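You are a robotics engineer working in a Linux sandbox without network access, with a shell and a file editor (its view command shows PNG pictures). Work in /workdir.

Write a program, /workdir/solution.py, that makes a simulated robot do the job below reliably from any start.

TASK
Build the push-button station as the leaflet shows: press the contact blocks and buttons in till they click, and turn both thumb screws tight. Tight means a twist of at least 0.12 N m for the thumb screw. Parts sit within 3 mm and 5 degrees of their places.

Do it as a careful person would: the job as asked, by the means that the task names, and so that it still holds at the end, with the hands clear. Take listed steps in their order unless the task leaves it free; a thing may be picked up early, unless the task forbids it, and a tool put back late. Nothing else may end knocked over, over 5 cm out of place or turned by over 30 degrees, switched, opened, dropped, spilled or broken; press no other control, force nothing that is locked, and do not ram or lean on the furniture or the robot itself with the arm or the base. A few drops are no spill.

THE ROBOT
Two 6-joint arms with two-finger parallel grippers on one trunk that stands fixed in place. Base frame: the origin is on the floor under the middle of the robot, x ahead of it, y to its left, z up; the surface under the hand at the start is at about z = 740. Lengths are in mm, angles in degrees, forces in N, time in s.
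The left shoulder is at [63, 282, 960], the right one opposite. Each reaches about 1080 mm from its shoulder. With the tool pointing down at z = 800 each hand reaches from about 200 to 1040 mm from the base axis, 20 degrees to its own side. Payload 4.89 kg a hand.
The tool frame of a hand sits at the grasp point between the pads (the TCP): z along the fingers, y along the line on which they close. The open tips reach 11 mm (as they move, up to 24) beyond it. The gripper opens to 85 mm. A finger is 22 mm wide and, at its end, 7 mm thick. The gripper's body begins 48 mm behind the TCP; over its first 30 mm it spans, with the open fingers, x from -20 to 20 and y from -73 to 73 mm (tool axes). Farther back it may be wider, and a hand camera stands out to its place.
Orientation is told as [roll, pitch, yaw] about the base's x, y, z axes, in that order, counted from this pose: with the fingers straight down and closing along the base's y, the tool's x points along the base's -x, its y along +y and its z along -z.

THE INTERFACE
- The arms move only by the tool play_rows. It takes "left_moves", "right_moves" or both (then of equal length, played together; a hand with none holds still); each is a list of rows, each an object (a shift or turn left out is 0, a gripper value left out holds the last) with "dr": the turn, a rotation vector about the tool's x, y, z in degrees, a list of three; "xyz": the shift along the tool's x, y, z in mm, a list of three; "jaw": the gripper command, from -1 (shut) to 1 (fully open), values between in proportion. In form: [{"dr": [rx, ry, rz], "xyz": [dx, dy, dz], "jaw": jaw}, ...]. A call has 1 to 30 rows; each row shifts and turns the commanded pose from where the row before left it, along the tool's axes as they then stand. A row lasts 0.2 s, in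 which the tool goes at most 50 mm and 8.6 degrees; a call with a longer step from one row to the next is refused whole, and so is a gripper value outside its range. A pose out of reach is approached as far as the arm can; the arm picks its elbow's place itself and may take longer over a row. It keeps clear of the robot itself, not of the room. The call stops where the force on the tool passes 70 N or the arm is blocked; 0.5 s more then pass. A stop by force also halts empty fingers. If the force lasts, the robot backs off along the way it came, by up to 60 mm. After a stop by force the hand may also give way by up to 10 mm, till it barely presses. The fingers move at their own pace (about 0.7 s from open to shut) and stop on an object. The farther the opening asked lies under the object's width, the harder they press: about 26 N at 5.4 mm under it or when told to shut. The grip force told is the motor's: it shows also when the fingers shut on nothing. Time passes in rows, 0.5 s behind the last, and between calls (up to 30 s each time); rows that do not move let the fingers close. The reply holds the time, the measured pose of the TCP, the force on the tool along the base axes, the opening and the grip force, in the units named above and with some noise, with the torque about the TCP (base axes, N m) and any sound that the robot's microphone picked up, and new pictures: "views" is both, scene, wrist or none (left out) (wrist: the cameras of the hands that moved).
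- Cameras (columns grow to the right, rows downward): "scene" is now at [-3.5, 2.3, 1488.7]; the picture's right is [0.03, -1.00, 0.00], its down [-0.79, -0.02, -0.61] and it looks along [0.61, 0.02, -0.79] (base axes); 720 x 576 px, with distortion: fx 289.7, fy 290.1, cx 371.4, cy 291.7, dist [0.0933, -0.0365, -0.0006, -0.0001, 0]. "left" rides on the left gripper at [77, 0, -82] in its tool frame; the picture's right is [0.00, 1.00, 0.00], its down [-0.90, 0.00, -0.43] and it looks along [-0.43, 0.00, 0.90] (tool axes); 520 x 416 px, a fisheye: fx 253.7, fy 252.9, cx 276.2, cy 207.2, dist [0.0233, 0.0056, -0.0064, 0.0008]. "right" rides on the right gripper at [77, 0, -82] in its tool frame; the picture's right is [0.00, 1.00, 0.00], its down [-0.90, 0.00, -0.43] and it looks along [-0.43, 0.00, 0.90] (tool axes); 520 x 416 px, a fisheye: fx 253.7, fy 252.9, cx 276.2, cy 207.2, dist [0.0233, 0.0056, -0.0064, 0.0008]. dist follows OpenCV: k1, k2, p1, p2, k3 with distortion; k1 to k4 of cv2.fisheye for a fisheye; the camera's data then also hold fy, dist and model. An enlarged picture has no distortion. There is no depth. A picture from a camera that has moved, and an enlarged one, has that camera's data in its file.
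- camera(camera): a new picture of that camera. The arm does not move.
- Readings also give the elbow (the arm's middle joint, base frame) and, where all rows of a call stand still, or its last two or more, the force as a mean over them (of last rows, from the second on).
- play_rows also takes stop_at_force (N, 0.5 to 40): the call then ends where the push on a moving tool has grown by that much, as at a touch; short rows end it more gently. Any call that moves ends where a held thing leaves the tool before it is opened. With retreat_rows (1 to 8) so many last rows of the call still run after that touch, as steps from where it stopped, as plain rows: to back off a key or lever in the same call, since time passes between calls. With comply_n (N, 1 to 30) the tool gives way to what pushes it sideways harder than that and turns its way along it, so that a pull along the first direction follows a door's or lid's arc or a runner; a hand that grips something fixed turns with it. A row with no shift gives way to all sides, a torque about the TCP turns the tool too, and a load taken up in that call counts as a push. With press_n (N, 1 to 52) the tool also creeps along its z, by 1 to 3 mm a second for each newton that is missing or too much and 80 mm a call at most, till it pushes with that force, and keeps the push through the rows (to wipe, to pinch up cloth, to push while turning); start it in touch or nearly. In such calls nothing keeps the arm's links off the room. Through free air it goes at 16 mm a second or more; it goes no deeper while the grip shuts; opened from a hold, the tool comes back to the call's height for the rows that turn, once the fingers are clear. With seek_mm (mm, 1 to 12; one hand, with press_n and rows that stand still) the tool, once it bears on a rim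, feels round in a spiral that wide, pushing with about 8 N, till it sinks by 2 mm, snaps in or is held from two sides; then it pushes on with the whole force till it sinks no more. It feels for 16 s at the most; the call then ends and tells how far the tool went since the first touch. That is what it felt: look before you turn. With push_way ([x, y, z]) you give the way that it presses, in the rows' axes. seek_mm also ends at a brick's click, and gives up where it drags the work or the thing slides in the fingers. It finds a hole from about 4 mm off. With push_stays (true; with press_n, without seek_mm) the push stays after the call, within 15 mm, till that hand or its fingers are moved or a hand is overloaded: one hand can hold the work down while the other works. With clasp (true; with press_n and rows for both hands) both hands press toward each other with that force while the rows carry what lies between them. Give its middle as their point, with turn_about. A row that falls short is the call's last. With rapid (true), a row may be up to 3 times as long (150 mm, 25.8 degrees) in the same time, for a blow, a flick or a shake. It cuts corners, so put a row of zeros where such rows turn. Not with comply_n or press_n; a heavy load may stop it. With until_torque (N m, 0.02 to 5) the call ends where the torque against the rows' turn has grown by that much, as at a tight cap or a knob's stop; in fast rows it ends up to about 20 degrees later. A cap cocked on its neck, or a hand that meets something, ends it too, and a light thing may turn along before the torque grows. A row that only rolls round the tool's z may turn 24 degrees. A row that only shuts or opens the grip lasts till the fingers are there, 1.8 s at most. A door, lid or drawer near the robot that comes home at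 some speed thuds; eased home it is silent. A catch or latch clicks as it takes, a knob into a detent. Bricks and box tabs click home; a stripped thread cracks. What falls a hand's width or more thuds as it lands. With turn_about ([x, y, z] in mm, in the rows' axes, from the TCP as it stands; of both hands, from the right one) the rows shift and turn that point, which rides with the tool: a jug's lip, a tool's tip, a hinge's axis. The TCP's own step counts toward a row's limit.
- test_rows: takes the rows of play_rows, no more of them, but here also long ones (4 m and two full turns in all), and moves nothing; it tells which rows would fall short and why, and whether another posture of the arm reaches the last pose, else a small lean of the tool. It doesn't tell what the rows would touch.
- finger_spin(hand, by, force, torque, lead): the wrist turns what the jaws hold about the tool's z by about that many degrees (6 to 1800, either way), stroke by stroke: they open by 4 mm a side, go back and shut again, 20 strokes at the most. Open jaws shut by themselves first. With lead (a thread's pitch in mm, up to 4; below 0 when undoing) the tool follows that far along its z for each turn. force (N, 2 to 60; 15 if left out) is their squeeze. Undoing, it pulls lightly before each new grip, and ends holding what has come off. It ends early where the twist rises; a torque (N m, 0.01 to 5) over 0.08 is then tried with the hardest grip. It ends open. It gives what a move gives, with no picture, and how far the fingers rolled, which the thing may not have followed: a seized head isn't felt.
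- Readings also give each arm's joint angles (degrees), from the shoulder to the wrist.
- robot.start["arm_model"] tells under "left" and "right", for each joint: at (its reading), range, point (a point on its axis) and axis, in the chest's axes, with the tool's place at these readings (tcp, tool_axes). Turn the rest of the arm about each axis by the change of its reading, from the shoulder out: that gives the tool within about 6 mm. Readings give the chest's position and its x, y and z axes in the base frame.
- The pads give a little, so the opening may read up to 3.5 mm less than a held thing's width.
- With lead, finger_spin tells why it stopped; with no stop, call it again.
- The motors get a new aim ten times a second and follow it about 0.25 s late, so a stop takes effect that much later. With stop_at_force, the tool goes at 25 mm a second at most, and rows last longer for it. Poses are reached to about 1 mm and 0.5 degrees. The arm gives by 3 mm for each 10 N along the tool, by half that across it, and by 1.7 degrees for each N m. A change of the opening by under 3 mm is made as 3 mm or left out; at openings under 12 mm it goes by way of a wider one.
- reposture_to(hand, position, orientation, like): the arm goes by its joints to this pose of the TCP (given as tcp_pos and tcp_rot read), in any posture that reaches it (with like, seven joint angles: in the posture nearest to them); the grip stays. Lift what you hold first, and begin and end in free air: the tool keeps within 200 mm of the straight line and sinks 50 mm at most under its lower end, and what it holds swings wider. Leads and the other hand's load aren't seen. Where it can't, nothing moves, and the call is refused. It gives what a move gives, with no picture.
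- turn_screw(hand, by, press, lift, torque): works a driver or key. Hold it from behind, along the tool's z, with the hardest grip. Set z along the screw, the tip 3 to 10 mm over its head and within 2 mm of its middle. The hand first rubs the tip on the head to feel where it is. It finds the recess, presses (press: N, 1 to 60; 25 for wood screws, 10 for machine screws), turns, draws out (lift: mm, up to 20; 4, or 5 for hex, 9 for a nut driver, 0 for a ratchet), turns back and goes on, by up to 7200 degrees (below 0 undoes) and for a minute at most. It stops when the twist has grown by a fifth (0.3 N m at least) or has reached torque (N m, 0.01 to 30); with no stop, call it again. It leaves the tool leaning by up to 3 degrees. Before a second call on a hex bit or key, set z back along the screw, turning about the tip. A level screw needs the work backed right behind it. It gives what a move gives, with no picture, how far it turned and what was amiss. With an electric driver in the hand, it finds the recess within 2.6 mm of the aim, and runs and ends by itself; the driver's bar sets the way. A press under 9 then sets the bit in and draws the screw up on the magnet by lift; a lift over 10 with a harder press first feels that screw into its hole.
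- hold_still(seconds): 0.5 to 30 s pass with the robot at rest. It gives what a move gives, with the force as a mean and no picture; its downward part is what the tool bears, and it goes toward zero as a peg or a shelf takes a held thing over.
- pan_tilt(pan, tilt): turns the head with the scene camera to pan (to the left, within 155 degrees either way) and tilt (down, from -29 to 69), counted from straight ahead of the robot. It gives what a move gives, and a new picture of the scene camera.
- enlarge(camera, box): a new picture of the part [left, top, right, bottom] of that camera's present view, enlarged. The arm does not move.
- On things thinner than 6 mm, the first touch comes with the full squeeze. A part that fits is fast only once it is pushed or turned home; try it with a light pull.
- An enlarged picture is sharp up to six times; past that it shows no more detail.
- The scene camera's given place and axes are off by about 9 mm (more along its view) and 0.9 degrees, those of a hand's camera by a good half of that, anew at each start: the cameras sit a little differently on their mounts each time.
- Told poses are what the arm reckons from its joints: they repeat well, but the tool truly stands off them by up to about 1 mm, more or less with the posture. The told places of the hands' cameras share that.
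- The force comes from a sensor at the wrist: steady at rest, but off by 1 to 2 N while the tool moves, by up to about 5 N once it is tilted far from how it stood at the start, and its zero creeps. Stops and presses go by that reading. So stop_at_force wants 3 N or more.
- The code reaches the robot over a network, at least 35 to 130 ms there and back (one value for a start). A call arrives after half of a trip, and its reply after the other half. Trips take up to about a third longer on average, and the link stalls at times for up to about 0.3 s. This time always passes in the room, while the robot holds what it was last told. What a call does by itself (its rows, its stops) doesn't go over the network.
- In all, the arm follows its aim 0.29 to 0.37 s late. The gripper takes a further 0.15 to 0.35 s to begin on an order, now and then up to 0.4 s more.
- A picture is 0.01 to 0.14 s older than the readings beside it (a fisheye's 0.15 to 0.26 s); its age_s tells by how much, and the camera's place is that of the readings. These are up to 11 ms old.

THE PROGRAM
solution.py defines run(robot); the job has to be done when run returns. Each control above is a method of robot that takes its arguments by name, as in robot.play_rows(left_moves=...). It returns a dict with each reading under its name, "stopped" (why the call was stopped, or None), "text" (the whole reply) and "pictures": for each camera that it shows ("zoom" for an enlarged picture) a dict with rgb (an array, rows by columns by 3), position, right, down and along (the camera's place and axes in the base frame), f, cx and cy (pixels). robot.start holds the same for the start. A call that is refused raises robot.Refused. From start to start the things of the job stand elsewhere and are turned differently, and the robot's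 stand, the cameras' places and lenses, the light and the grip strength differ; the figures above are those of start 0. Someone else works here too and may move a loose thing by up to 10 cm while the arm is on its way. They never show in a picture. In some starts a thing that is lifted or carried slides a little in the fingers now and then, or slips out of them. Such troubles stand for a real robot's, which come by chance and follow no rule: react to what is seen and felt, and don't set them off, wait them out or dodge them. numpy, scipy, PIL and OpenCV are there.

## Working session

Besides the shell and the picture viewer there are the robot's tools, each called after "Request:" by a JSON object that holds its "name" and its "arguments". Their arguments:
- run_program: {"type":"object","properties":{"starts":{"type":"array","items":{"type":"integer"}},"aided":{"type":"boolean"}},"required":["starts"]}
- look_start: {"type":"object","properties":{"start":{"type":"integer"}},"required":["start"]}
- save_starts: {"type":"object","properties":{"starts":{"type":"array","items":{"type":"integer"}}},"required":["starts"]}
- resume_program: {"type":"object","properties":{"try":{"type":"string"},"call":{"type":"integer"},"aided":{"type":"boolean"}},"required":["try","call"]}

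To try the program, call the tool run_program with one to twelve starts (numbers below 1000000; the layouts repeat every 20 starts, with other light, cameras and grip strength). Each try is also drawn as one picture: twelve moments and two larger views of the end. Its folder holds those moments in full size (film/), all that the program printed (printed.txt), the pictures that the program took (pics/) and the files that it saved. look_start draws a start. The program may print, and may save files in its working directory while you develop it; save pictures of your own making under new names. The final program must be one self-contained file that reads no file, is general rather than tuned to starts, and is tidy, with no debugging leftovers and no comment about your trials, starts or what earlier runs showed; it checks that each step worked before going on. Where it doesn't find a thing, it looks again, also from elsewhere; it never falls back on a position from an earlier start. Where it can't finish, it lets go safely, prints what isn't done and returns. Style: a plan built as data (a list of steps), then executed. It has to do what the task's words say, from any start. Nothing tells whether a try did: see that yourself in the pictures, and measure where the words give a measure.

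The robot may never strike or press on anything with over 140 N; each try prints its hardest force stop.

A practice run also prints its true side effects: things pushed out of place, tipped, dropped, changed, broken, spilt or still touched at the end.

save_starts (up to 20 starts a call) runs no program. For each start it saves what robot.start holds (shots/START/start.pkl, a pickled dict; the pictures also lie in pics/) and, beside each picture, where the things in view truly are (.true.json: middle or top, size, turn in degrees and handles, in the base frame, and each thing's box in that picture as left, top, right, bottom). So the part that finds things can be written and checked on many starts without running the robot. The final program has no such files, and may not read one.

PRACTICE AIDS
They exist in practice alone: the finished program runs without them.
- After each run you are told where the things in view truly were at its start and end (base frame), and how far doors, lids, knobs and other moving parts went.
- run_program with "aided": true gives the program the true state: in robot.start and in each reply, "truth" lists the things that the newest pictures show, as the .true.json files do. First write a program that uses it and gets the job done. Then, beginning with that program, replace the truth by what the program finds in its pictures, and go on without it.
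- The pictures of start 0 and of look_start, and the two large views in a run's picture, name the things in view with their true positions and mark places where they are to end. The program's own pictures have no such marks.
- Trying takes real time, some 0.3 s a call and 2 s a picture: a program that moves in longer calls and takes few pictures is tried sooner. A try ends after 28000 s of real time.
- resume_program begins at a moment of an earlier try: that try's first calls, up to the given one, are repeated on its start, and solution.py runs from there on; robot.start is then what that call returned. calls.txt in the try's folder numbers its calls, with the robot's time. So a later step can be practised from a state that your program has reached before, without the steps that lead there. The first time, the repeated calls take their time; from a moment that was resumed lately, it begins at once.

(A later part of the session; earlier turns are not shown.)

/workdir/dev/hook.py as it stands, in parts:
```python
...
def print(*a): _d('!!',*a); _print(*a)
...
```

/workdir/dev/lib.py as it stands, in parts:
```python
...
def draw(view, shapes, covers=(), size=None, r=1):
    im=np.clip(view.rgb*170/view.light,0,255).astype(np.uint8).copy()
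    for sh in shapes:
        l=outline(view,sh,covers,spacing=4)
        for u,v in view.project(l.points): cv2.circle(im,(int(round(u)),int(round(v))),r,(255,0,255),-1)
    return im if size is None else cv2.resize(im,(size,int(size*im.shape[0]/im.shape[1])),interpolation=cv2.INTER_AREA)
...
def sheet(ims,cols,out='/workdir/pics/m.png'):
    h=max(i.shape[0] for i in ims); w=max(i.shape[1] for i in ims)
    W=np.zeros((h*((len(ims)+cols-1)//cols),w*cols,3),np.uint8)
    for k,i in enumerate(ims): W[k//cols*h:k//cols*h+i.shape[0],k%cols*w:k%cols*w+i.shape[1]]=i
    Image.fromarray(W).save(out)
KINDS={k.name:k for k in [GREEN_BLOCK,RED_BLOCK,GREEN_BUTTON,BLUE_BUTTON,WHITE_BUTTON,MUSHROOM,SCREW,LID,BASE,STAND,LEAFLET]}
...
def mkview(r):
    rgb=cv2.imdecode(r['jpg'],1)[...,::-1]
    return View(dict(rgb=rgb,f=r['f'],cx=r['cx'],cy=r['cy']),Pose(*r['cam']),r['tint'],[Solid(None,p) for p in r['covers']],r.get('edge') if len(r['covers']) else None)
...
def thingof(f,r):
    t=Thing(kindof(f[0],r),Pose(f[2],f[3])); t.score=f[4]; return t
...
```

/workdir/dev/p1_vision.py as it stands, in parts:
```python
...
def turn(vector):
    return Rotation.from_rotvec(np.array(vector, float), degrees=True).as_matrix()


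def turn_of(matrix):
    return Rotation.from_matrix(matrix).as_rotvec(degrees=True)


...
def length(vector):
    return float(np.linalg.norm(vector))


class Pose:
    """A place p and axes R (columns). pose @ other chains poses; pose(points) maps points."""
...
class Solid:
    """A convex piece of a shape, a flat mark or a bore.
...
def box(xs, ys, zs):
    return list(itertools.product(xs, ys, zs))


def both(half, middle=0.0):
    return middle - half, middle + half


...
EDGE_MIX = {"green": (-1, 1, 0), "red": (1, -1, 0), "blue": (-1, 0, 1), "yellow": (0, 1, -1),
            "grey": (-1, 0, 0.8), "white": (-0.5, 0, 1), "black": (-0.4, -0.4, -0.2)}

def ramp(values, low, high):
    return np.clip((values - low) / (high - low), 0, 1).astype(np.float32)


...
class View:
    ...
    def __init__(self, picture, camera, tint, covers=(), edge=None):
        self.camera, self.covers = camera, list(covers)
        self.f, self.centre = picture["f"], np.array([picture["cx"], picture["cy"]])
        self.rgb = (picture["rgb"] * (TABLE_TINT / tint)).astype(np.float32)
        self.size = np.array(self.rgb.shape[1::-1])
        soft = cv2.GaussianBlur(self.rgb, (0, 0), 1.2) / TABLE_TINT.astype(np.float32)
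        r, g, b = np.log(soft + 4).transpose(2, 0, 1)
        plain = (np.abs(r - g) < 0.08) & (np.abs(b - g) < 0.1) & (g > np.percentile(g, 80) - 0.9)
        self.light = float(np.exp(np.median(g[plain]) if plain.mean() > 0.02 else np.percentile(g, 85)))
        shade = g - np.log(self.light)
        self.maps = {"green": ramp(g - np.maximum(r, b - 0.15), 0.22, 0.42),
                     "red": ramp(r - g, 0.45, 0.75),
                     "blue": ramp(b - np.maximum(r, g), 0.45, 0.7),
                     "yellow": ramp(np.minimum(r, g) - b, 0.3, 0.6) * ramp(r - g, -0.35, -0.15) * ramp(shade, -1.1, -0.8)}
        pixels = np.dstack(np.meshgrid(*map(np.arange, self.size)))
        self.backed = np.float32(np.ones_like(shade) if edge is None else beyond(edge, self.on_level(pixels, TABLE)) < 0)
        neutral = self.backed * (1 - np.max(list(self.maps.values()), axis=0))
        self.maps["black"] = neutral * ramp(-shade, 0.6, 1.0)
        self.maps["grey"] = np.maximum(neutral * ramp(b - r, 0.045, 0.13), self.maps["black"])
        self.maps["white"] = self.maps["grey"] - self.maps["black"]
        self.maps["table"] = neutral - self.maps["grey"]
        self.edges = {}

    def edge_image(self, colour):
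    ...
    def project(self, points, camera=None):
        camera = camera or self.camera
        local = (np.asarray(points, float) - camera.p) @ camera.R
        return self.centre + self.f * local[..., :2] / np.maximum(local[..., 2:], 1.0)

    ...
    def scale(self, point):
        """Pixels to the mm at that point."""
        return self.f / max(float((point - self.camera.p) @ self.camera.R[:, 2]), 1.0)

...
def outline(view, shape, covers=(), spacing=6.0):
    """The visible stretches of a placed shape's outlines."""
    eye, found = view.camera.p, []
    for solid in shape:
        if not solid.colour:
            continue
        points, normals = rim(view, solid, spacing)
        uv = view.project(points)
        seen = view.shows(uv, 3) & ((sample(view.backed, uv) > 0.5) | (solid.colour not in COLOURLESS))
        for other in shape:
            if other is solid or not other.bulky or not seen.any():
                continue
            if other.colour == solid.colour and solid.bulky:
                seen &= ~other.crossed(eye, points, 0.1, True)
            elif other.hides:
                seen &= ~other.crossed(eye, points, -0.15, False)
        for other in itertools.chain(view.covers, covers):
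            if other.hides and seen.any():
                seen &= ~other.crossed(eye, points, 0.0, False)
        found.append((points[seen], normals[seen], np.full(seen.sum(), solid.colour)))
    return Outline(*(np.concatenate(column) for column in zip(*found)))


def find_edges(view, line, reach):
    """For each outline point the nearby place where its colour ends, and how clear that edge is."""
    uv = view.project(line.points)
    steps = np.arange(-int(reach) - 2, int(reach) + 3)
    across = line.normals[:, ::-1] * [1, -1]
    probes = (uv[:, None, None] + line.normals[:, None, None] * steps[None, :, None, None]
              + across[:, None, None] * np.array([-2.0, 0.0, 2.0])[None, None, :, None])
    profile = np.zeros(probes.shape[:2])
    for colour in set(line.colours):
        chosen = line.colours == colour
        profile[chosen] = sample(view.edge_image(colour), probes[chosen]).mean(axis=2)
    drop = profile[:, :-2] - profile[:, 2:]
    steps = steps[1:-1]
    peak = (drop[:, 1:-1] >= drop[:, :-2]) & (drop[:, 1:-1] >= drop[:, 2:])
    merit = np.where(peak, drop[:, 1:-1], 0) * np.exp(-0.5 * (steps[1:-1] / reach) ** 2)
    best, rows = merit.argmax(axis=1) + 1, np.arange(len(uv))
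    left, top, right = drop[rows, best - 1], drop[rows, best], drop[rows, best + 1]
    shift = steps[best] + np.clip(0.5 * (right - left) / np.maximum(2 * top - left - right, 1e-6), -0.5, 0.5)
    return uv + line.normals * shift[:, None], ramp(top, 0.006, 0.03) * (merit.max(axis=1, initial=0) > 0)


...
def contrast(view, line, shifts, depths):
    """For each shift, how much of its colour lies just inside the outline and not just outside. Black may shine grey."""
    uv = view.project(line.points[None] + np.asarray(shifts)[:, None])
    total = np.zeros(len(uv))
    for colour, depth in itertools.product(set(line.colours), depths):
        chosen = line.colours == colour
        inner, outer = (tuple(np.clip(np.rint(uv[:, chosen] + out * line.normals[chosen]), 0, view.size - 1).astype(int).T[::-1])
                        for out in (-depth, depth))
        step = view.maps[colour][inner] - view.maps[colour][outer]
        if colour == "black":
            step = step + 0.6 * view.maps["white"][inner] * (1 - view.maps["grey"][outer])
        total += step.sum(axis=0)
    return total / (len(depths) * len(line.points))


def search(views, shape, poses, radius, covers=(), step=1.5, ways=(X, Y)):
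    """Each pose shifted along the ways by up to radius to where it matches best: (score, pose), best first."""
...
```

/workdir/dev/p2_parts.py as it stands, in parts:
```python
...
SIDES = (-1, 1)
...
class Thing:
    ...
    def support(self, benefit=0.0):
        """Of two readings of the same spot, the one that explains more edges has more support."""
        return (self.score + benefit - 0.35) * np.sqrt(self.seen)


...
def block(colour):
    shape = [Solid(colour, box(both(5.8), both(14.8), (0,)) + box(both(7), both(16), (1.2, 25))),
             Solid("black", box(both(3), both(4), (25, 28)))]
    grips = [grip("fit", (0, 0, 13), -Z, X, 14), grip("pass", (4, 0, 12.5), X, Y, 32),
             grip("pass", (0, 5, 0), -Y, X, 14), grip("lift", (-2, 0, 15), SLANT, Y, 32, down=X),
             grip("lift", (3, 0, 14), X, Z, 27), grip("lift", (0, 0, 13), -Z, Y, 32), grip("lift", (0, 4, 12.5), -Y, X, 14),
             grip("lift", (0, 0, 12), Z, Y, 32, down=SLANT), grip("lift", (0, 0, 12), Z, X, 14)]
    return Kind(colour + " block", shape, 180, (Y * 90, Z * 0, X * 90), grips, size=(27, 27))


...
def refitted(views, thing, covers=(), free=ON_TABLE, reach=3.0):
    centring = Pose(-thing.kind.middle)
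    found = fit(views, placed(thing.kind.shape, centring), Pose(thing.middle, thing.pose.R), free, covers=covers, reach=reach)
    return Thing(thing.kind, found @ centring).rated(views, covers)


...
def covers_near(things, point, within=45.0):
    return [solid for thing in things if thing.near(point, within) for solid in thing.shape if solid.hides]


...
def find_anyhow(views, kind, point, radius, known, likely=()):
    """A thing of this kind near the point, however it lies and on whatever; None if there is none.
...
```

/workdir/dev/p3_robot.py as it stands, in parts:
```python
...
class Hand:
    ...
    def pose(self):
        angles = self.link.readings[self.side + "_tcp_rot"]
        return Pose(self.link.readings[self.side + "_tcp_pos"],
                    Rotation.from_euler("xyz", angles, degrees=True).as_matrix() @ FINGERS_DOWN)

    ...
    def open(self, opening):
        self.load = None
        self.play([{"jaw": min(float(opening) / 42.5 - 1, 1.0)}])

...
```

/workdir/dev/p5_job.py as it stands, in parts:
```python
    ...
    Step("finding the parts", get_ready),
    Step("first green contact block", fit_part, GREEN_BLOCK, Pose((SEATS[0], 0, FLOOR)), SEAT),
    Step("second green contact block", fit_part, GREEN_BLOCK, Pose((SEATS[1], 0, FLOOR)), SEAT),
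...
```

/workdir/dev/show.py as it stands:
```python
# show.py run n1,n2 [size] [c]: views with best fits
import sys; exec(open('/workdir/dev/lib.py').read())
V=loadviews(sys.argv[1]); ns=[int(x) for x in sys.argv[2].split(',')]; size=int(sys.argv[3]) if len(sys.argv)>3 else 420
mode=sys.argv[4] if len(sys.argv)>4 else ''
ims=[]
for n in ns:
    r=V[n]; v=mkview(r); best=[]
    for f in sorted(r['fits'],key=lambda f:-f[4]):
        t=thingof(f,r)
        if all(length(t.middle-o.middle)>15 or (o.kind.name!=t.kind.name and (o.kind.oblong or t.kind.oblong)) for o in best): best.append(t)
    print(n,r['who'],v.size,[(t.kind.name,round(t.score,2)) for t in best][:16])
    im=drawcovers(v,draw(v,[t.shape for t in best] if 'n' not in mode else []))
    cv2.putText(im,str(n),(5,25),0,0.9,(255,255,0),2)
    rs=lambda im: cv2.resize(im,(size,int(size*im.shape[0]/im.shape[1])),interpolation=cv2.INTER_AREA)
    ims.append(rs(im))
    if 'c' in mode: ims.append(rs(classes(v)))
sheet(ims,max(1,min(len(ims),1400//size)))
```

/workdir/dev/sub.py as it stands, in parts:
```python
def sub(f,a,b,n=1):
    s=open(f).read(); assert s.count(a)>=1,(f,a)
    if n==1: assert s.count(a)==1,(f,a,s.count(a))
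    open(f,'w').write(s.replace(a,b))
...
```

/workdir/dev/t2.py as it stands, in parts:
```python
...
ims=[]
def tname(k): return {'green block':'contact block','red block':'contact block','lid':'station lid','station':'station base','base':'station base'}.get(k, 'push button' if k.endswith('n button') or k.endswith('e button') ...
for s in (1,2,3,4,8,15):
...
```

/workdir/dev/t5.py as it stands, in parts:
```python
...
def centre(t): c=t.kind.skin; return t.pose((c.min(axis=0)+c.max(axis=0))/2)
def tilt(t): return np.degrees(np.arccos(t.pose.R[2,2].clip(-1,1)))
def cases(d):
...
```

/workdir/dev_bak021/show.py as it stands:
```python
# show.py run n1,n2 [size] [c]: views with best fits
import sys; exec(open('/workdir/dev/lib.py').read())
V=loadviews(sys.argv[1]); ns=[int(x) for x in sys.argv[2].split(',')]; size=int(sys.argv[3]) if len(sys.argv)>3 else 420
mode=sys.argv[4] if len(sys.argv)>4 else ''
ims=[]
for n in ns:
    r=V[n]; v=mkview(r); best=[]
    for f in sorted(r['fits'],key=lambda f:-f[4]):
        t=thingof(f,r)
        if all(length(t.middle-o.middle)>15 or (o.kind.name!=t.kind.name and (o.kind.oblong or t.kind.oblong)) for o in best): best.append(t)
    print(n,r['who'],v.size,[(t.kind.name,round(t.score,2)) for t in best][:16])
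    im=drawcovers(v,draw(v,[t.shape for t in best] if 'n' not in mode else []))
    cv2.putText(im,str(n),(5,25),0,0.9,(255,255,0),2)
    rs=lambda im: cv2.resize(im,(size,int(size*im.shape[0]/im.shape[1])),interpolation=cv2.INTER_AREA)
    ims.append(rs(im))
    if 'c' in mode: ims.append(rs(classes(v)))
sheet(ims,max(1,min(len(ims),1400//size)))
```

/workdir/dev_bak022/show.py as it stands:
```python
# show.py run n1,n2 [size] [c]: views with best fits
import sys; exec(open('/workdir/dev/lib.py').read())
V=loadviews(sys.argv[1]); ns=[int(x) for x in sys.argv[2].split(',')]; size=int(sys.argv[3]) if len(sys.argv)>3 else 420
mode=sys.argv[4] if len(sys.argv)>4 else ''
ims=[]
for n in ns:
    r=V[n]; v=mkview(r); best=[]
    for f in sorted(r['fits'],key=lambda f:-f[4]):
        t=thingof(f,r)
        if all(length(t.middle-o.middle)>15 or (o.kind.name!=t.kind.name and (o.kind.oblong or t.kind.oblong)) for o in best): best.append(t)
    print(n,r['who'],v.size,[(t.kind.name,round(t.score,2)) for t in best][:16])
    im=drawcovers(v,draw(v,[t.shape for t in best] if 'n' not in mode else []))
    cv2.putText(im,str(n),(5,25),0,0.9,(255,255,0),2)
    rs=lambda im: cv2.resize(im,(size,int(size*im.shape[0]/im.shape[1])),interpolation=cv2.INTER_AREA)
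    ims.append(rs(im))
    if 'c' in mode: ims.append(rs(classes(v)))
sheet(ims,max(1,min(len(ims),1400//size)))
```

```bash
cd /workdir && cat > dev/t8.py <<'E'
# true block poses from the truth text, and their scores
exec(open('/workdir/dev/t5.py').read().split("if __name__")[0])
C=pickle.load(open('/workdir/pics/cases.pkl','rb'))
for c in C:
    if 'block' not in c['kind']: continue
    kind=KINDS[c['kind']]; u=c['u']; views=[mkview(r) for r in c['rs']]; r=c['rs'][-1]; known=[thingof(f,r) for f in r['things']]
    mid=np.array([0,0,14.]); poses=[]
    pts=np.array(box(both(7),both(16),(-14,11))+box(both(3),both(4),(14,)))
    for yaw in range(0,360,6):
        for spin in range(0,180,6):
            R=turn(Z*yaw)@turn(Y*u['tilt'])@turn(Z*spin); z=(pts@R[2])+u['centre'][2]
            if abs(z.min()-u['foot_top_z'][0])<2 and abs(z.max()-u['foot_top_z'][1])<2 and (u['tilt']>8 or spin==0): poses.append(Pose(u['centre'],R)@Pose(-mid))
    cov=covers_near(known,np.array(u['centre']),45)
    m=search(views,kind.shape,poses,1.5,cov,1.5,(X,Y,Z))[:5]
    b=max((refitted(views,Thing(kind,p),cov,(0.7,0.7,0.7,2,2,2),2) for s,p in m),key=lambda t:t.score) if m else None
    c['true']=(b.pose.p,b.pose.R) if b else None
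    print(c['d'],c['n'],int(c['rad']),u['tilt'],u['foot_top_z'],len(poses),b and (round(b.score,2),round(b.seen),round(tilt(b)),np.round(centre(b)-u['centre'],1).tolist()),flush=True)
pickle.dump(C,open('/workdir/pics/cases.pkl','wb'))
E
time python3 dev/t8.py
```

```text
022_start0 15 150 169 [742.0, 775.0] 1800 (0.75, 107, 170, [0.6, -0.8, 1.5])
022_start0 18 48 169 [742.0, 775.0] 1800 (0.89, 105, 169, [-0.2, -0.1, 1.5])
025_start0 23 150 89 [744.0, 768.0] 360 (0.7, 134, 88, [0.5, 0.1, 1.2])
025_start0 26 48 89 [744.0, 768.0] 360 (0.76, 135, 89, [-0.3, -0.0, 1.6])
025_start0 40 150 90 [744.0, 776.0] 1260 (0.71, 121, 89, [0.3, -1.5, 0.2])
025_start0 43 48 90 [744.0, 776.0] 1260 (0.65, 106, 90, [1.1, 0.6, -0.1])
025_start0 59 150 90 [744.0, 776.0] 1260 (0.62, 104, 90, [-0.1, 0.3, 1.6])
025_start0 62 48 90 [744.0, 776.0] 1260 (0.71, 100, 90, [-0.2, 0.2, 1.5])
025_start0 68 150 69 [744.0, 767.0] 60 (0.69, 142, 69, [-0.3, -0.1, 1.3])
025_start0 71 48 69 [744.0, 767.0] 60 (0.8, 138, 69, [-0.2, -0.2, 1.5])
025_start0 77 150 73 [744.0, 765.0] 60 (0.68, 141, 72, [0.1, 0.5, 0.7])
025_start0 80 48 73 [744.0, 765.0] 60 (0.77, 137, 73, [0.1, 0.3, 1.5])
025_start0 86 150 73 [744.0, 765.0] 60 (0.64, 119, 71, [0.2, 0.8, 1.7])
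025_start0 89 48 73 [744.0, 765.0] 60 (0.78, 124, 74, [0.4, 0.8, 1.7])
025_start0 95 150 73 [744.0, 765.0] 60 (0.64, 122, 72, [0.3, -0.1, 1.4])
025_start0 98 48 73 [744.0, 765.0] 60 (0.75, 121, 73, [0.4, 0.2, 1.5])
025_start0 113 150 73 [744.0, 765.0] 60 (0.64, 134, 72, [-0.2, 0.6, 1.7])
025_start0 116 48 73 [744.0, 765.0] 60 (0.79, 131, 73, [-0.4, 0.4, 1.6])
025_start0 140 150 73 [744.0, 765.0] 60 (0.66, 142, 73, [0.3, 0.5, 1.6])
025_start0 143 48 73 [744.0, 765.0] 60 (0.77, 139, 73, [-0.2, 0.6, 1.5])
025_start0 149 150 73 [744.0, 765.0] 60 (0.64, 141, 72, [-0.4, 0.4, 0.6])
025_start0 152 48 73 [744.0, 765.0] 60 (0.75, 137, 73, [-0.2, 0.2, 1.7])
025_start5 15 150 111 [743.0, 766.0] 180 (0.56, 129, 111, [0.2, 0.5, 0.1])
025_start5 18 48 111 [743.0, 766.0] 180 (0.62, 132, 110, [0.5, 1.1, 0.1])
025_start5 37 150 66 [744.0, 768.0] 180 (0.6, 150, 66, [0.8, 0.6, 0.9])
025_start5 40 48 66 [744.0, 768.0] 180 (0.7, 140, 66, [0.2, 1.1, 0.1])
025_start5 53 150 65 [744.0, 768.0] 180 (0.63, 150, 65, [0.5, 0.9, 0.1])
025_start5 56 48 65 [744.0, 768.0] 180 (0.73, 141, 65, [0.3, 0.6, 0.2])
025_start5 77 150 65 [744.0, 768.0] 180 (0.6, 152, 65, [0.8, 0.7, 1.3])
025_start5 80 48 65 [744.0, 768.0] 180 (0.67, 141, 65, [0.1, 0.7, 0.1])
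025_start5 102 150 70 [744.0, 766.0] 180 (0.65, 126, 70, [0.6, 1.5, 0.2])
025_start5 105 48 70 [744.0, 766.0] 180 (0.73, 116, 70, [0.3, 1.2, 0.0])
025_start7 15 150 90 [746.0, 768.0] 360 (0.73, 134, 90, [-1.1, -0.2, 0.4])
025_start7 18 48 90 [746.0, 768.0] 360 (0.85, 136, 90, [-1.0, 0.0, 0.2])
025_start7 43 150 0 [762.0, 790.0] 60 (0.71, 136, 1, [-0.4, -0.7, 0.5])
025_start7 46 48 0 [762.0, 790.0] 60 (0.84, 136, 1, [-0.4, -0.9, -0.3])
025_start7 51 150 113 [743.0, 766.0] 60 (0.55, 128, 113, [-0.2, 2.0, -0.1])
025_start7 54 48 113 [743.0, 766.0] 60 (0.65, 132, 113, [0.0, 2.0, 0.0])
025_start7 119 150 90 [750.0, 764.0] 180 (0.72, 136, 91, [-0.9, -1.3, -0.1])
025_start7 125 48 90 [750.0, 764.0] 180 (0.84, 135, 90, [-0.3, -0.5, 1.3])
025_start7 191 150 90 [750.0, 764.0] 180 (0.72, 136, 91, [-0.2, -0.2, 1.2])
025_start7 197 48 90 [750.0, 764.0] 180 (0.84, 138, 91, [-0.1, -0.1, 1.1])
real	2m19.056s
user	2m18.155s
sys	0m1.012s
```

```bash
cd /workdir && cp -r dev dev_bak025 && rm -rf dev_bak025/__pycache__ && cat dev/sub.py && python3 - <<'E'
exec(open('dev/sub.py').read())
sub(p1,'''"black": (-0.4, -0.4, -0.2)}''','''"black": (-0.4, -0.4, -0.2), "facet": (0.6, 0.6, 0)}''')
sub(p1,'''        self.edges = {}
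''','''        self.shade, self.edges, self.facets = shade, {}, False
''')
sub(p1,'''        if not solid.colour:
            continue
        points, normals = rim''','''        if not solid.colour or (solid.colour == "facet" and not view.facets):
            continue
        points, normals = rim''')
sub(p1,'''    drop = profile[:, :-2] - profile[:, 2:]
''','''    drop = profile[:, :-2] - profile[:, 2:]
    drop = np.where((line.colours == "facet")[:, None], np.abs(drop), drop)
''')
sub(p1,'''        step = view.maps[colour][inner] - view.maps[colour][outer]
        if colour == "black":
            step = step + 0.6 * view.maps["white"][inner] * (1 - view.maps["grey"][outer])
''','''        if colour == "facet":
            step = (view.maps["green"][inner] + view.maps["red"][inner]) * ramp(np.abs(view.shade[inner] - view.shade[outer]), 0.08, 0.25)
        else:
            step = view.maps[colour][inner] - view.maps[colour][outer]
        if colour == "black":
            step = step + 0.6 * view.maps["white"][inner] * (1 - view.maps["grey"][outer])
''')
sub(p2,'''             Solid("black", box(both(3), both(4), (25, 28)))]
''','''             Solid("black", box(both(3), both(4), (25, 28)))]
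    for side in SIDES:
        shape += [Solid("facet", box((7 * side,), both(16), (0.6, 25))), Solid("facet", box(both(7), (16 * side,), (0.6, 25)))]
''')
E
cat > dev/t9.py <<'E'
# locate benchmark on the cached cases: t9.py kindword [part k/n]
import sys; exec(open('/workdir/dev/t5.py').read().split("if __name__")[0])
C=[c for c in pickle.load(open('/workdir/pics/cases.pkl','rb')) if sys.argv[1] in c['kind']]
if os.environ.get('R'): C=[c for c in C if (c['rad']>100)==(os.environ['R']=='w')]
C=[c for c in C if not (c['d']=='025_start0' and c['n']>100)]
k,n=map(int,sys.argv[2].split('/')) if len(sys.argv)>2 else (0,1)
for c in C[k::n]:
    kind=KINDS[c['kind']]; u=c['u']; views=[mkview(r) for r in c['rs']]; r=c['rs'][-1]; known=[thingof(f,r) for f in r['things']]
    for v in views: v.facets=True
    t0=time.time(); f=find_anyhow(views,kind,c['pt'],c['rad'],known,*([r['edge']] if 'edge' in find_anyhow.__code__.co_varnames else [])); dt=time.time()-t0
    if c.get('true'):
        cov=covers_near(known,np.array(u['centre']),45); t=refitted(views,Thing(kind,Pose(*c['true'])),cov,(1,1,1,3,3,3),2)
        ang=f and min(length(turn_of(t.pose.R.T@f.pose.R@turn(Z*a))) for a in(0,180)); box_=f and min(length(turn_of(t.pose.R.T@f.pose.R@turn(a))) for a in(0*Z,180*Z,180*X,180*Y))
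        print('ok ' if f and ang<10 else 'box' if f and box_<10 else 'BAD',c['d'],c['n'],int(c['rad']),f'true s{t.score:.2f} sup{t.support():.2f}',f and f'found s{f.score:.2f} sup{f.support():.2f} ang{ang:.0f} d{length(f.middle-t.middle):.1f}',f'{dt:.0f}s',flush=True)
    else:
        ok=f is not None and length(centre(f)-u['centre'])<3.5 and abs(tilt(f)-u['tilt'])<8
        print('ok ' if ok else 'BAD',c['d'],c['n'],kind.name,int(c['rad']),(u['centre'],u['tilt']),f and (np.round(centre(f)-u['centre'],1).tolist(),round(tilt(f)),round(f.score,2)),f'{dt:.0f}s',flush=True)
E
export OMP_NUM_THREADS=1 OPENBLAS_NUM_THREADS=1; (R=n python3 dev/t9.py block 0/2 > /tmp/a.txt 2>&1 & R=n python3 dev/t9.py block 1/2 > /tmp/b.txt 2>&1; wait); cat /tmp/a.txt /tmp/b.txt
```

```text
def sub(f,a,b,n=1):
    s=open(f).read(); assert s.count(a)>=1,(f,a)
    if n==1: assert s.count(a)==1,(f,a,s.count(a))
    open(f,'w').write(s.replace(a,b))
p1,p2,p3,p4,p5=['/workdir/dev/'+x for x in('p1_vision.py','p2_parts.py','p3_robot.py','p4_bench.py','p5_job.py')]
ok  022_start0 18 48 true s0.82 sup7.86 found s0.82 sup7.84 ang0 d0.8 62s
box 025_start0 43 48 true s0.75 sup7.14 found s0.77 sup7.04 ang179 d1.4 39s
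ok  025_start0 71 48 true s0.84 sup9.28 found s0.86 sup9.59 ang8 d0.4 70s
ok  025_start0 89 48 true s0.87 sup8.98 found s0.86 sup9.02 ang5 d0.6 57s
ok  025_start5 18 48 true s0.80 sup8.03 found s0.80 sup8.05 ang1 d0.4 58s
BAD 025_start5 56 48 true s0.69 sup6.44 found s0.71 sup6.74 ang14 d2.7 49s
BAD 025_start5 105 48 true s0.69 sup6.07 found s0.74 sup6.63 ang155 d1.7 46s
ok  025_start7 46 48 true s0.69 sup5.66 found s0.68 sup5.60 ang0 d0.2 28s
ok  025_start7 125 48 true s0.67 sup5.93 found s0.67 sup5.86 ang2 d1.2 50s
ok  025_start0 26 48 true s0.86 sup9.83 found s0.86 sup9.89 ang4 d0.8 38s
ok  025_start0 62 48 true s0.76 sup7.06 found s0.76 sup7.07 ang2 d0.4 62s
ok  025_start0 80 48 true s0.82 sup9.00 found s0.86 sup9.62 ang4 d0.5 64s
ok  025_start0 98 48 true s0.85 sup8.68 found s0.88 sup9.15 ang6 d0.2 71s
BAD 025_start5 40 48 true s0.70 sup6.65 found s0.76 sup7.40 ang23 d1.9 65s
BAD 025_start5 80 48 true s0.66 sup5.97 found s0.73 sup6.87 ang156 d1.5 47s
ok  025_start7 18 48 true s0.89 sup10.13 found s0.89 sup10.19 ang3 d0.3 49s
BAD 025_start7 54 48 true s0.65 sup5.51 found s0.78 sup7.90 ang137 d1.4 48s
ok  025_start7 197 48 true s0.68 sup6.16 found s0.68 sup6.15 ang0 d0.2 54s
```

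```bash
cd /workdir && cat > dev/t10.py <<'E'
# draws find_anyhow on chosen cached cases: t10.py start:n ...
import sys; exec(open('/workdir/dev/t5.py').read().split("if __name__")[0])
C=pickle.load(open('/workdir/pics/cases.pkl','rb')); ims=[]
for a in sys.argv[1:]:
    d,n=a.split(':'); c=next(c for c in C if c['d'].endswith(d) and c['n']==int(n))
    kind=KINDS[c['kind']]; u=c['u']; views=[mkview(r) for r in c['rs']]; r=c['rs'][-1]; known=[thingof(f,r) for f in r['things']]
    for v in views: v.facets=True
    f=find_anyhow(views,kind,c['pt'],c['rad'],known,*([r['edge']] if 'edge' in find_anyhow.__code__.co_varnames else []))
    print(a,u,f and (np.round(centre(f),1),round(tilt(f)),round(f.score,2),np.round(f.pose(kind.corners)[:,2].min(),1),np.round(f.pose(kind.corners)[:,2].max(),1)))
    for v in views:
        im=draw(v,[f.shape] if f else [],r=0); uv=v.project(np.array(u['centre'],float)).astype(int); h=int(32*v.scale(np.array(u['centre'])))
        im=np.pad(im,((h,h),(h,h),(0,0)))[uv[1]:uv[1]+2*h,uv[0]:uv[0]+2*h]; ims.append(cv2.resize(im,(400,400)))
sheet(ims,3)
E
export OMP_NUM_THREADS=1 OPENBLAS_NUM_THREADS=1; python3 dev/t10.py start5:40 start5:105 start7:54
```

```text
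start5:40 {'name': 'contact block', 'centre': [464.0, 87.0, 756.0], 'size': [14.0, 32.0, 28.0], 'yaw': 90.0, 'tilt': 66, 'foot_top_z': [744.0, 768.0]} (array([464.6,  89.1, 754.5]), 88, 0.76, np.float64(746.2), np.float64(762.7))
start5:105 {'name': 'contact block', 'centre': [461.0, 89.0, 755.0], 'size': [14.0, 32.0, 28.0], 'yaw': 91.0, 'tilt': 70, 'foot_top_z': [744.0, 766.0]} (array([460.8,  94.5, 754.9]), 84, 0.74, np.float64(746.3), np.float64(763.2))
start7:54 {'name': 'contact block', 'centre': [426.0, 261.0, 755.0], 'size': [14.0, 32.0, 28.0], 'yaw': -114.0, 'tilt': 113, 'foot_top_z': [743.0, 766.0]} (array([425.1, 261. , 753.9]), 109, 0.78, np.float64(743.5), np.float64(765.1))
```

View /workdir/pics/m.png

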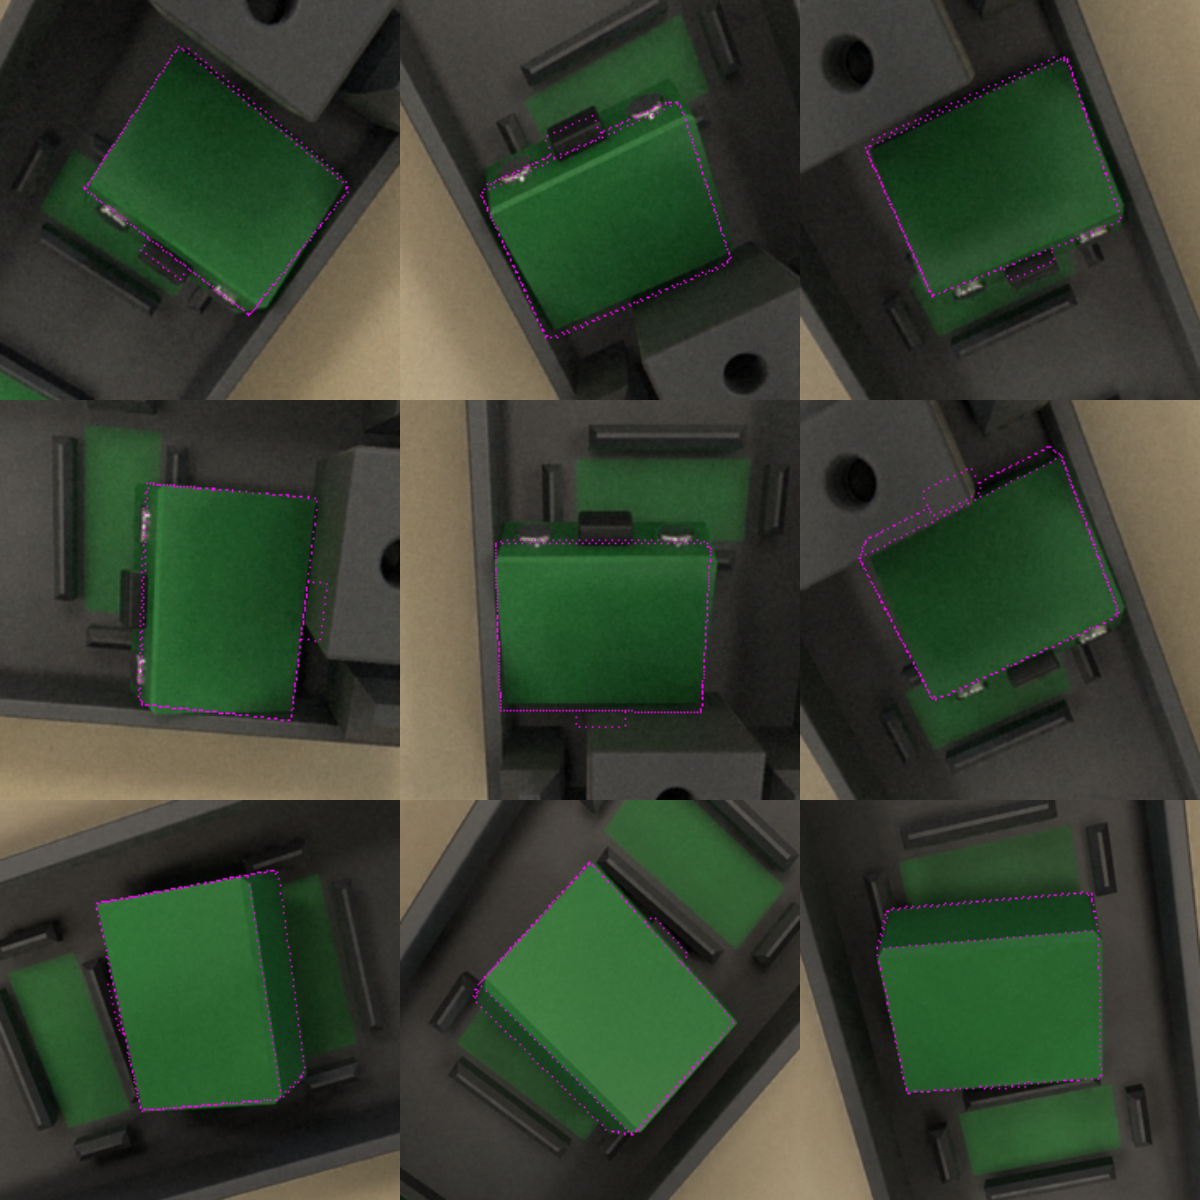

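```bash
cd /workdir && grep -E "survey|locate|!!|PRACT|take|measure|set_down|drag|FITTED|feel" runs/025_start5/dbg.txt | sed -e 's/ -> None//' -e 's/green block/gb/g' -e 's/green contact block/g/' -e 's/  */ /g' -e 's/, /,/g' -e 's/true contact block//' | cut -c1-150 | sed -n 8,200p | grep -v " 150 \[\[" | head -90
```

```text
106 v11 take right gb fit14 14.1 mid[0.3,0.0,24.8] pitch0.4 lean45 
120 v11 PRACTICE DROP gb [ 1. -39. 0.]
123 v11 !! first g: the gb slipped out of the right hand
129 v12 survey <gb t90 [467.0,13.2,747.0] y97.3 s0.55> clutter 320 
191 v18 locate left gb [462.0,15.4,754.9] 48.50 -> <gb t115 [462.3,18.7,766.9] y69.3 s0.60> true station base err[4.2,1.1,4.3] tilt 0 (21.4s)
216 v19 !! first g: the gb has been moved
221 v20 survey <gb t90 [467.4,13.3,747.0] y97.5 s0.56> clutter 324 
270 v26 locate left gb [462.2,15.1,755.2] 48.50 -> <gb t108 [462.5,15.3,754.6] y-83.5 s0.67>  err[0.7,0.9,0.2] tilt 111 (15.4s)
293 v27 feel -> 0.34 [ 0.2 -0.2 -0.2] 
294 v27 take left gb lift27 27.9 mid[-0.7,-1.5,25.7] pitch180.0 lean20 
296 v27 feel -> 1.91 [-0.7 0. -1.8] 
305 v27 feel -> 2.93 [-0.1 -0.6 2.9] 
308 v27 set_down left 
314 v28 survey <gb t90 [568.8,-209.4,747.0] y-58.6 s0.88> clutter 324 
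330 v31 locate left gb [370.1,146.5,747.0] 48.50 -> <gb t90 [370.7,146.5,747.0] y-65.5 s0.96>  err[0.3,1.2,0.0] tilt 90 (8.1s)
346 v32 feel -> 0.62 [ 0.3 -0.5 0. ] 
348 v32 take left gb pass32 32.1 mid[0.6,0.0,19.5] pitch-90.3 lean0 
349 v32 feel -> 0.53 [ 0.2 0.5 -0.2] 
366 v33 feel -> 1.00 [-0.2 -0.9 -0.4] 
368 v33 take right gb fit14 14.1 mid[-0.2,0.0,25.3] pitch0.1 lean47 
381 v33 PRACTICE DROP gb [ 5. 10. 0.]
384 v33 !! first g: the gb slipped out of the right hand
390 v34 survey <gb t90 [469.5,94.5,747.0] y75.0 s0.69> clutter 320 (1.2s)
440 v40 locate left gb [465.0,91.0,758.3] 48.50 -> <gb t149 [464.3,90.6,757.3] y89.7 s0.75>  err[0.3,4.3,0.0] tilt 66 (15.1s)
459 v41 !! first g: the gb has been moved
465 v42 survey <gb t90 [469.5,94.5,747.0] y75.0 s0.69> clutter 324 
515 v48 locate left gb [464.8,90.7,759.0] 48.50 -> <gb t149 [464.4,90.5,756.6] y89.8 s0.76>  err[0.4,4.3,-0.7] tilt 66 (16.6s)
539 v49 feel -> 1.17 [ 0.3 -0.4 1.1] 
546 v49 !! first g: the fingers met 35 mm instead of the gb
551 v50 survey <gb t90 [467.2,90.5,747.0] y91.9 s0.62> clutter 320 
601 v56 locate left gb [463.6,90.7,758.5] 48.50 -> <gb t150 [463.2,90.6,757.7] y90.7 s0.76>  err[0.2,4.3,0.4] tilt 65 (16.4s)
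621 v57 !! first g: the gb has been moved
627 v58 survey <gb t90 [467.2,90.3,747.0] y91.6 s0.63> clutter 324 
674 v64 locate left gb [463.8,90.8,758.2] 48.50 -> <gb t146 [462.8,90.9,757.8] y90.6 s0.76>  err[-0.2,4.8,0.6] tilt 65 (16.6s)
694 v65 !! first g: the gb has been moved
700 v66 survey <gb t90 [467.1,90.3,747.0] y92.2 s0.63> clutter 320 
747 v72 locate left gb [463.7,90.8,759.1] 48.50 -> <gb t150 [463.4,90.5,757.6] y90.8 s0.74>  err[0.4,4.2,0.3] tilt 65 (16.0s)
770 v73 feel -> 0.71 [-0. 0.5 0.5] 
772 v73 !! first g: the fingers met 41 mm instead of the gb
778 v74 survey <gb t90 [465.6,90.8,747.0] y92.6 s0.63> clutter 320 
831 v80 locate left gb [461.4,91.4,757.7] 48.50 -> <gb t150 [461.8,90.7,758.6] y91.1 s0.74>  err[0.7,4.4,1.3] tilt 65 (15.7s)
850 v81 !! first g: the gb has been moved
856 v82 survey <gb t90 [465.5,90.6,747.0] y92.5 s0.61> clutter 320 (1.2s)
906 v88 locate left gb [462.6,91.2,758.3] 48.50 -> <gb t134 [462.0,89.6,752.7] y-89.7 s0.72>  err[1.1,1.5,-4.3] tilt 65 (21.5s)
931 v89 !! first g: the gb has been moved
937 v90 survey <gb t90 [465.8,90.7,747.0] y92.6 s0.63> clutter 316 
989 v96 locate left gb [462.1,90.9,759.0] 48.50 -> <gb t148 [461.3,90.8,757.3] y91.0 s0.78>  err[0.3,4.6,0.1] tilt 65 (22.8s)
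1021 v97 feel -> 7.56 [ 0. -3.8 6.6] 
1032 v98 !! first g: the gb has been moved
1038 v99 survey <gb t90 [466.5,93.0,747.0] y90.0 s0.66> clutter 320 
1093 v105 locate left gb [461.7,93.8,756.7] 48.50 -> <gb t88 [461.7,93.2,756.1] y-88.5 s0.74>  err[0.7,2.7,1.1] tilt 70 (24.0s)
1123 v106 feel -> 0.58 [ 0.1 -0.1 0.6] 
1125 v106 take left gb pass32 33.3 mid[0.2,0.0,26.6] pitch-89.8 lean10 
1126 v106 feel -> 2.98 [-0.3 0.1 -3. ] 
1141 v107 feel -> 1.07 [ 0.2 -0.9 0.5] 
1142 v107 take right gb fit14 12.0 mid[0.4,0.0,27.1] pitch-0.2 lean45 
1161 v108 !! first g: the right hand does not get there
1169 v108 feel -> 32.54 [ 0.3 0.3 32.5] 
1172 v108 set_down right 
1176 v108 !! Not done: first g,second green contact block,third green contact block,red contact block
```

```bash
cd /workdir && tail -16 runs/025_start5/dbg.txt | cut -c1-220; ls runs/025_start5/film; python3 dev/show.py 025_start5 106,107,108 460 | cut -c1-200
```

```text
1093 v105 locate  left green block [461.7, 93.8, 756.7] 48.50 -> <green block t88 [461.7, 93.2, 756.1] y-88.5 s0.74> true contact block err[0.7, 2.7, 1.1] tilt 70 (24.0s)
1123 v106 feel  -> 0.58 [ 0.1 -0.1  0.6] 
1125 v106 take  -> None left green block pass32 33.3 mid[0.2, 0.0, 26.6] pitch-89.8 lean10 
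1126 v106 feel  -> 2.98 [-0.3  0.1 -3. ] 
1132 v107 check_load left  -> None mid[-8.0, 0.0, 31.9] pitch-89.4 s0.79 err[-7.3, 0.3, 5.1] truetilt 27 vs 45 
1141 v107 feel  -> 1.07 [ 0.2 -0.9  0.5] 
1142 v107 take  -> None right green block fit14 12.0 mid[0.4, 0.0, 27.1] pitch-0.2 lean45 
1156 v108 check_load right  -> None mid[0.4, 0.0, 27.1] pitch-0.2 s0.22 err[-0.2, 0.7, -7.9] truetilt 15 vs 0 
1156 v108 sight_station  right  -> [454.2, 11.1, 740.0]/[0.0, 0.0, -89.0] s0.90 
1161 v108 !! first green contact block: the right hand does not get there
1161 v108 carry_out  first green contact block -> False  (427.4s)
1169 v108    play_rows {'stopped': 'stopped in row 8 (right hand): touch'}
1169 v108 feel  -> 32.54 [ 0.3  0.3 32.5] 
1172 v108 set_down  right -> None  
1176 v108 carry_out  taking the hands away -> True  
1176 v108 !! Not done: first green contact block, second green contact block, third green contact block, red contact block
00_0s.png
01_40s.png
02_79s.png
03_106s.png
04_175s.png
05_270s.png
06_375s.png
07_534s.png
08_747s.png
09_890s.png
10_1044s.png
11_1177s.png
106 grasp [520 520] [('green block', 0.51)]
107 hand_over [520 520] [('green block', 0.79)]
108 look_at_place [520 520] [('station', 0.9), ('green block', 0.22)]
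```

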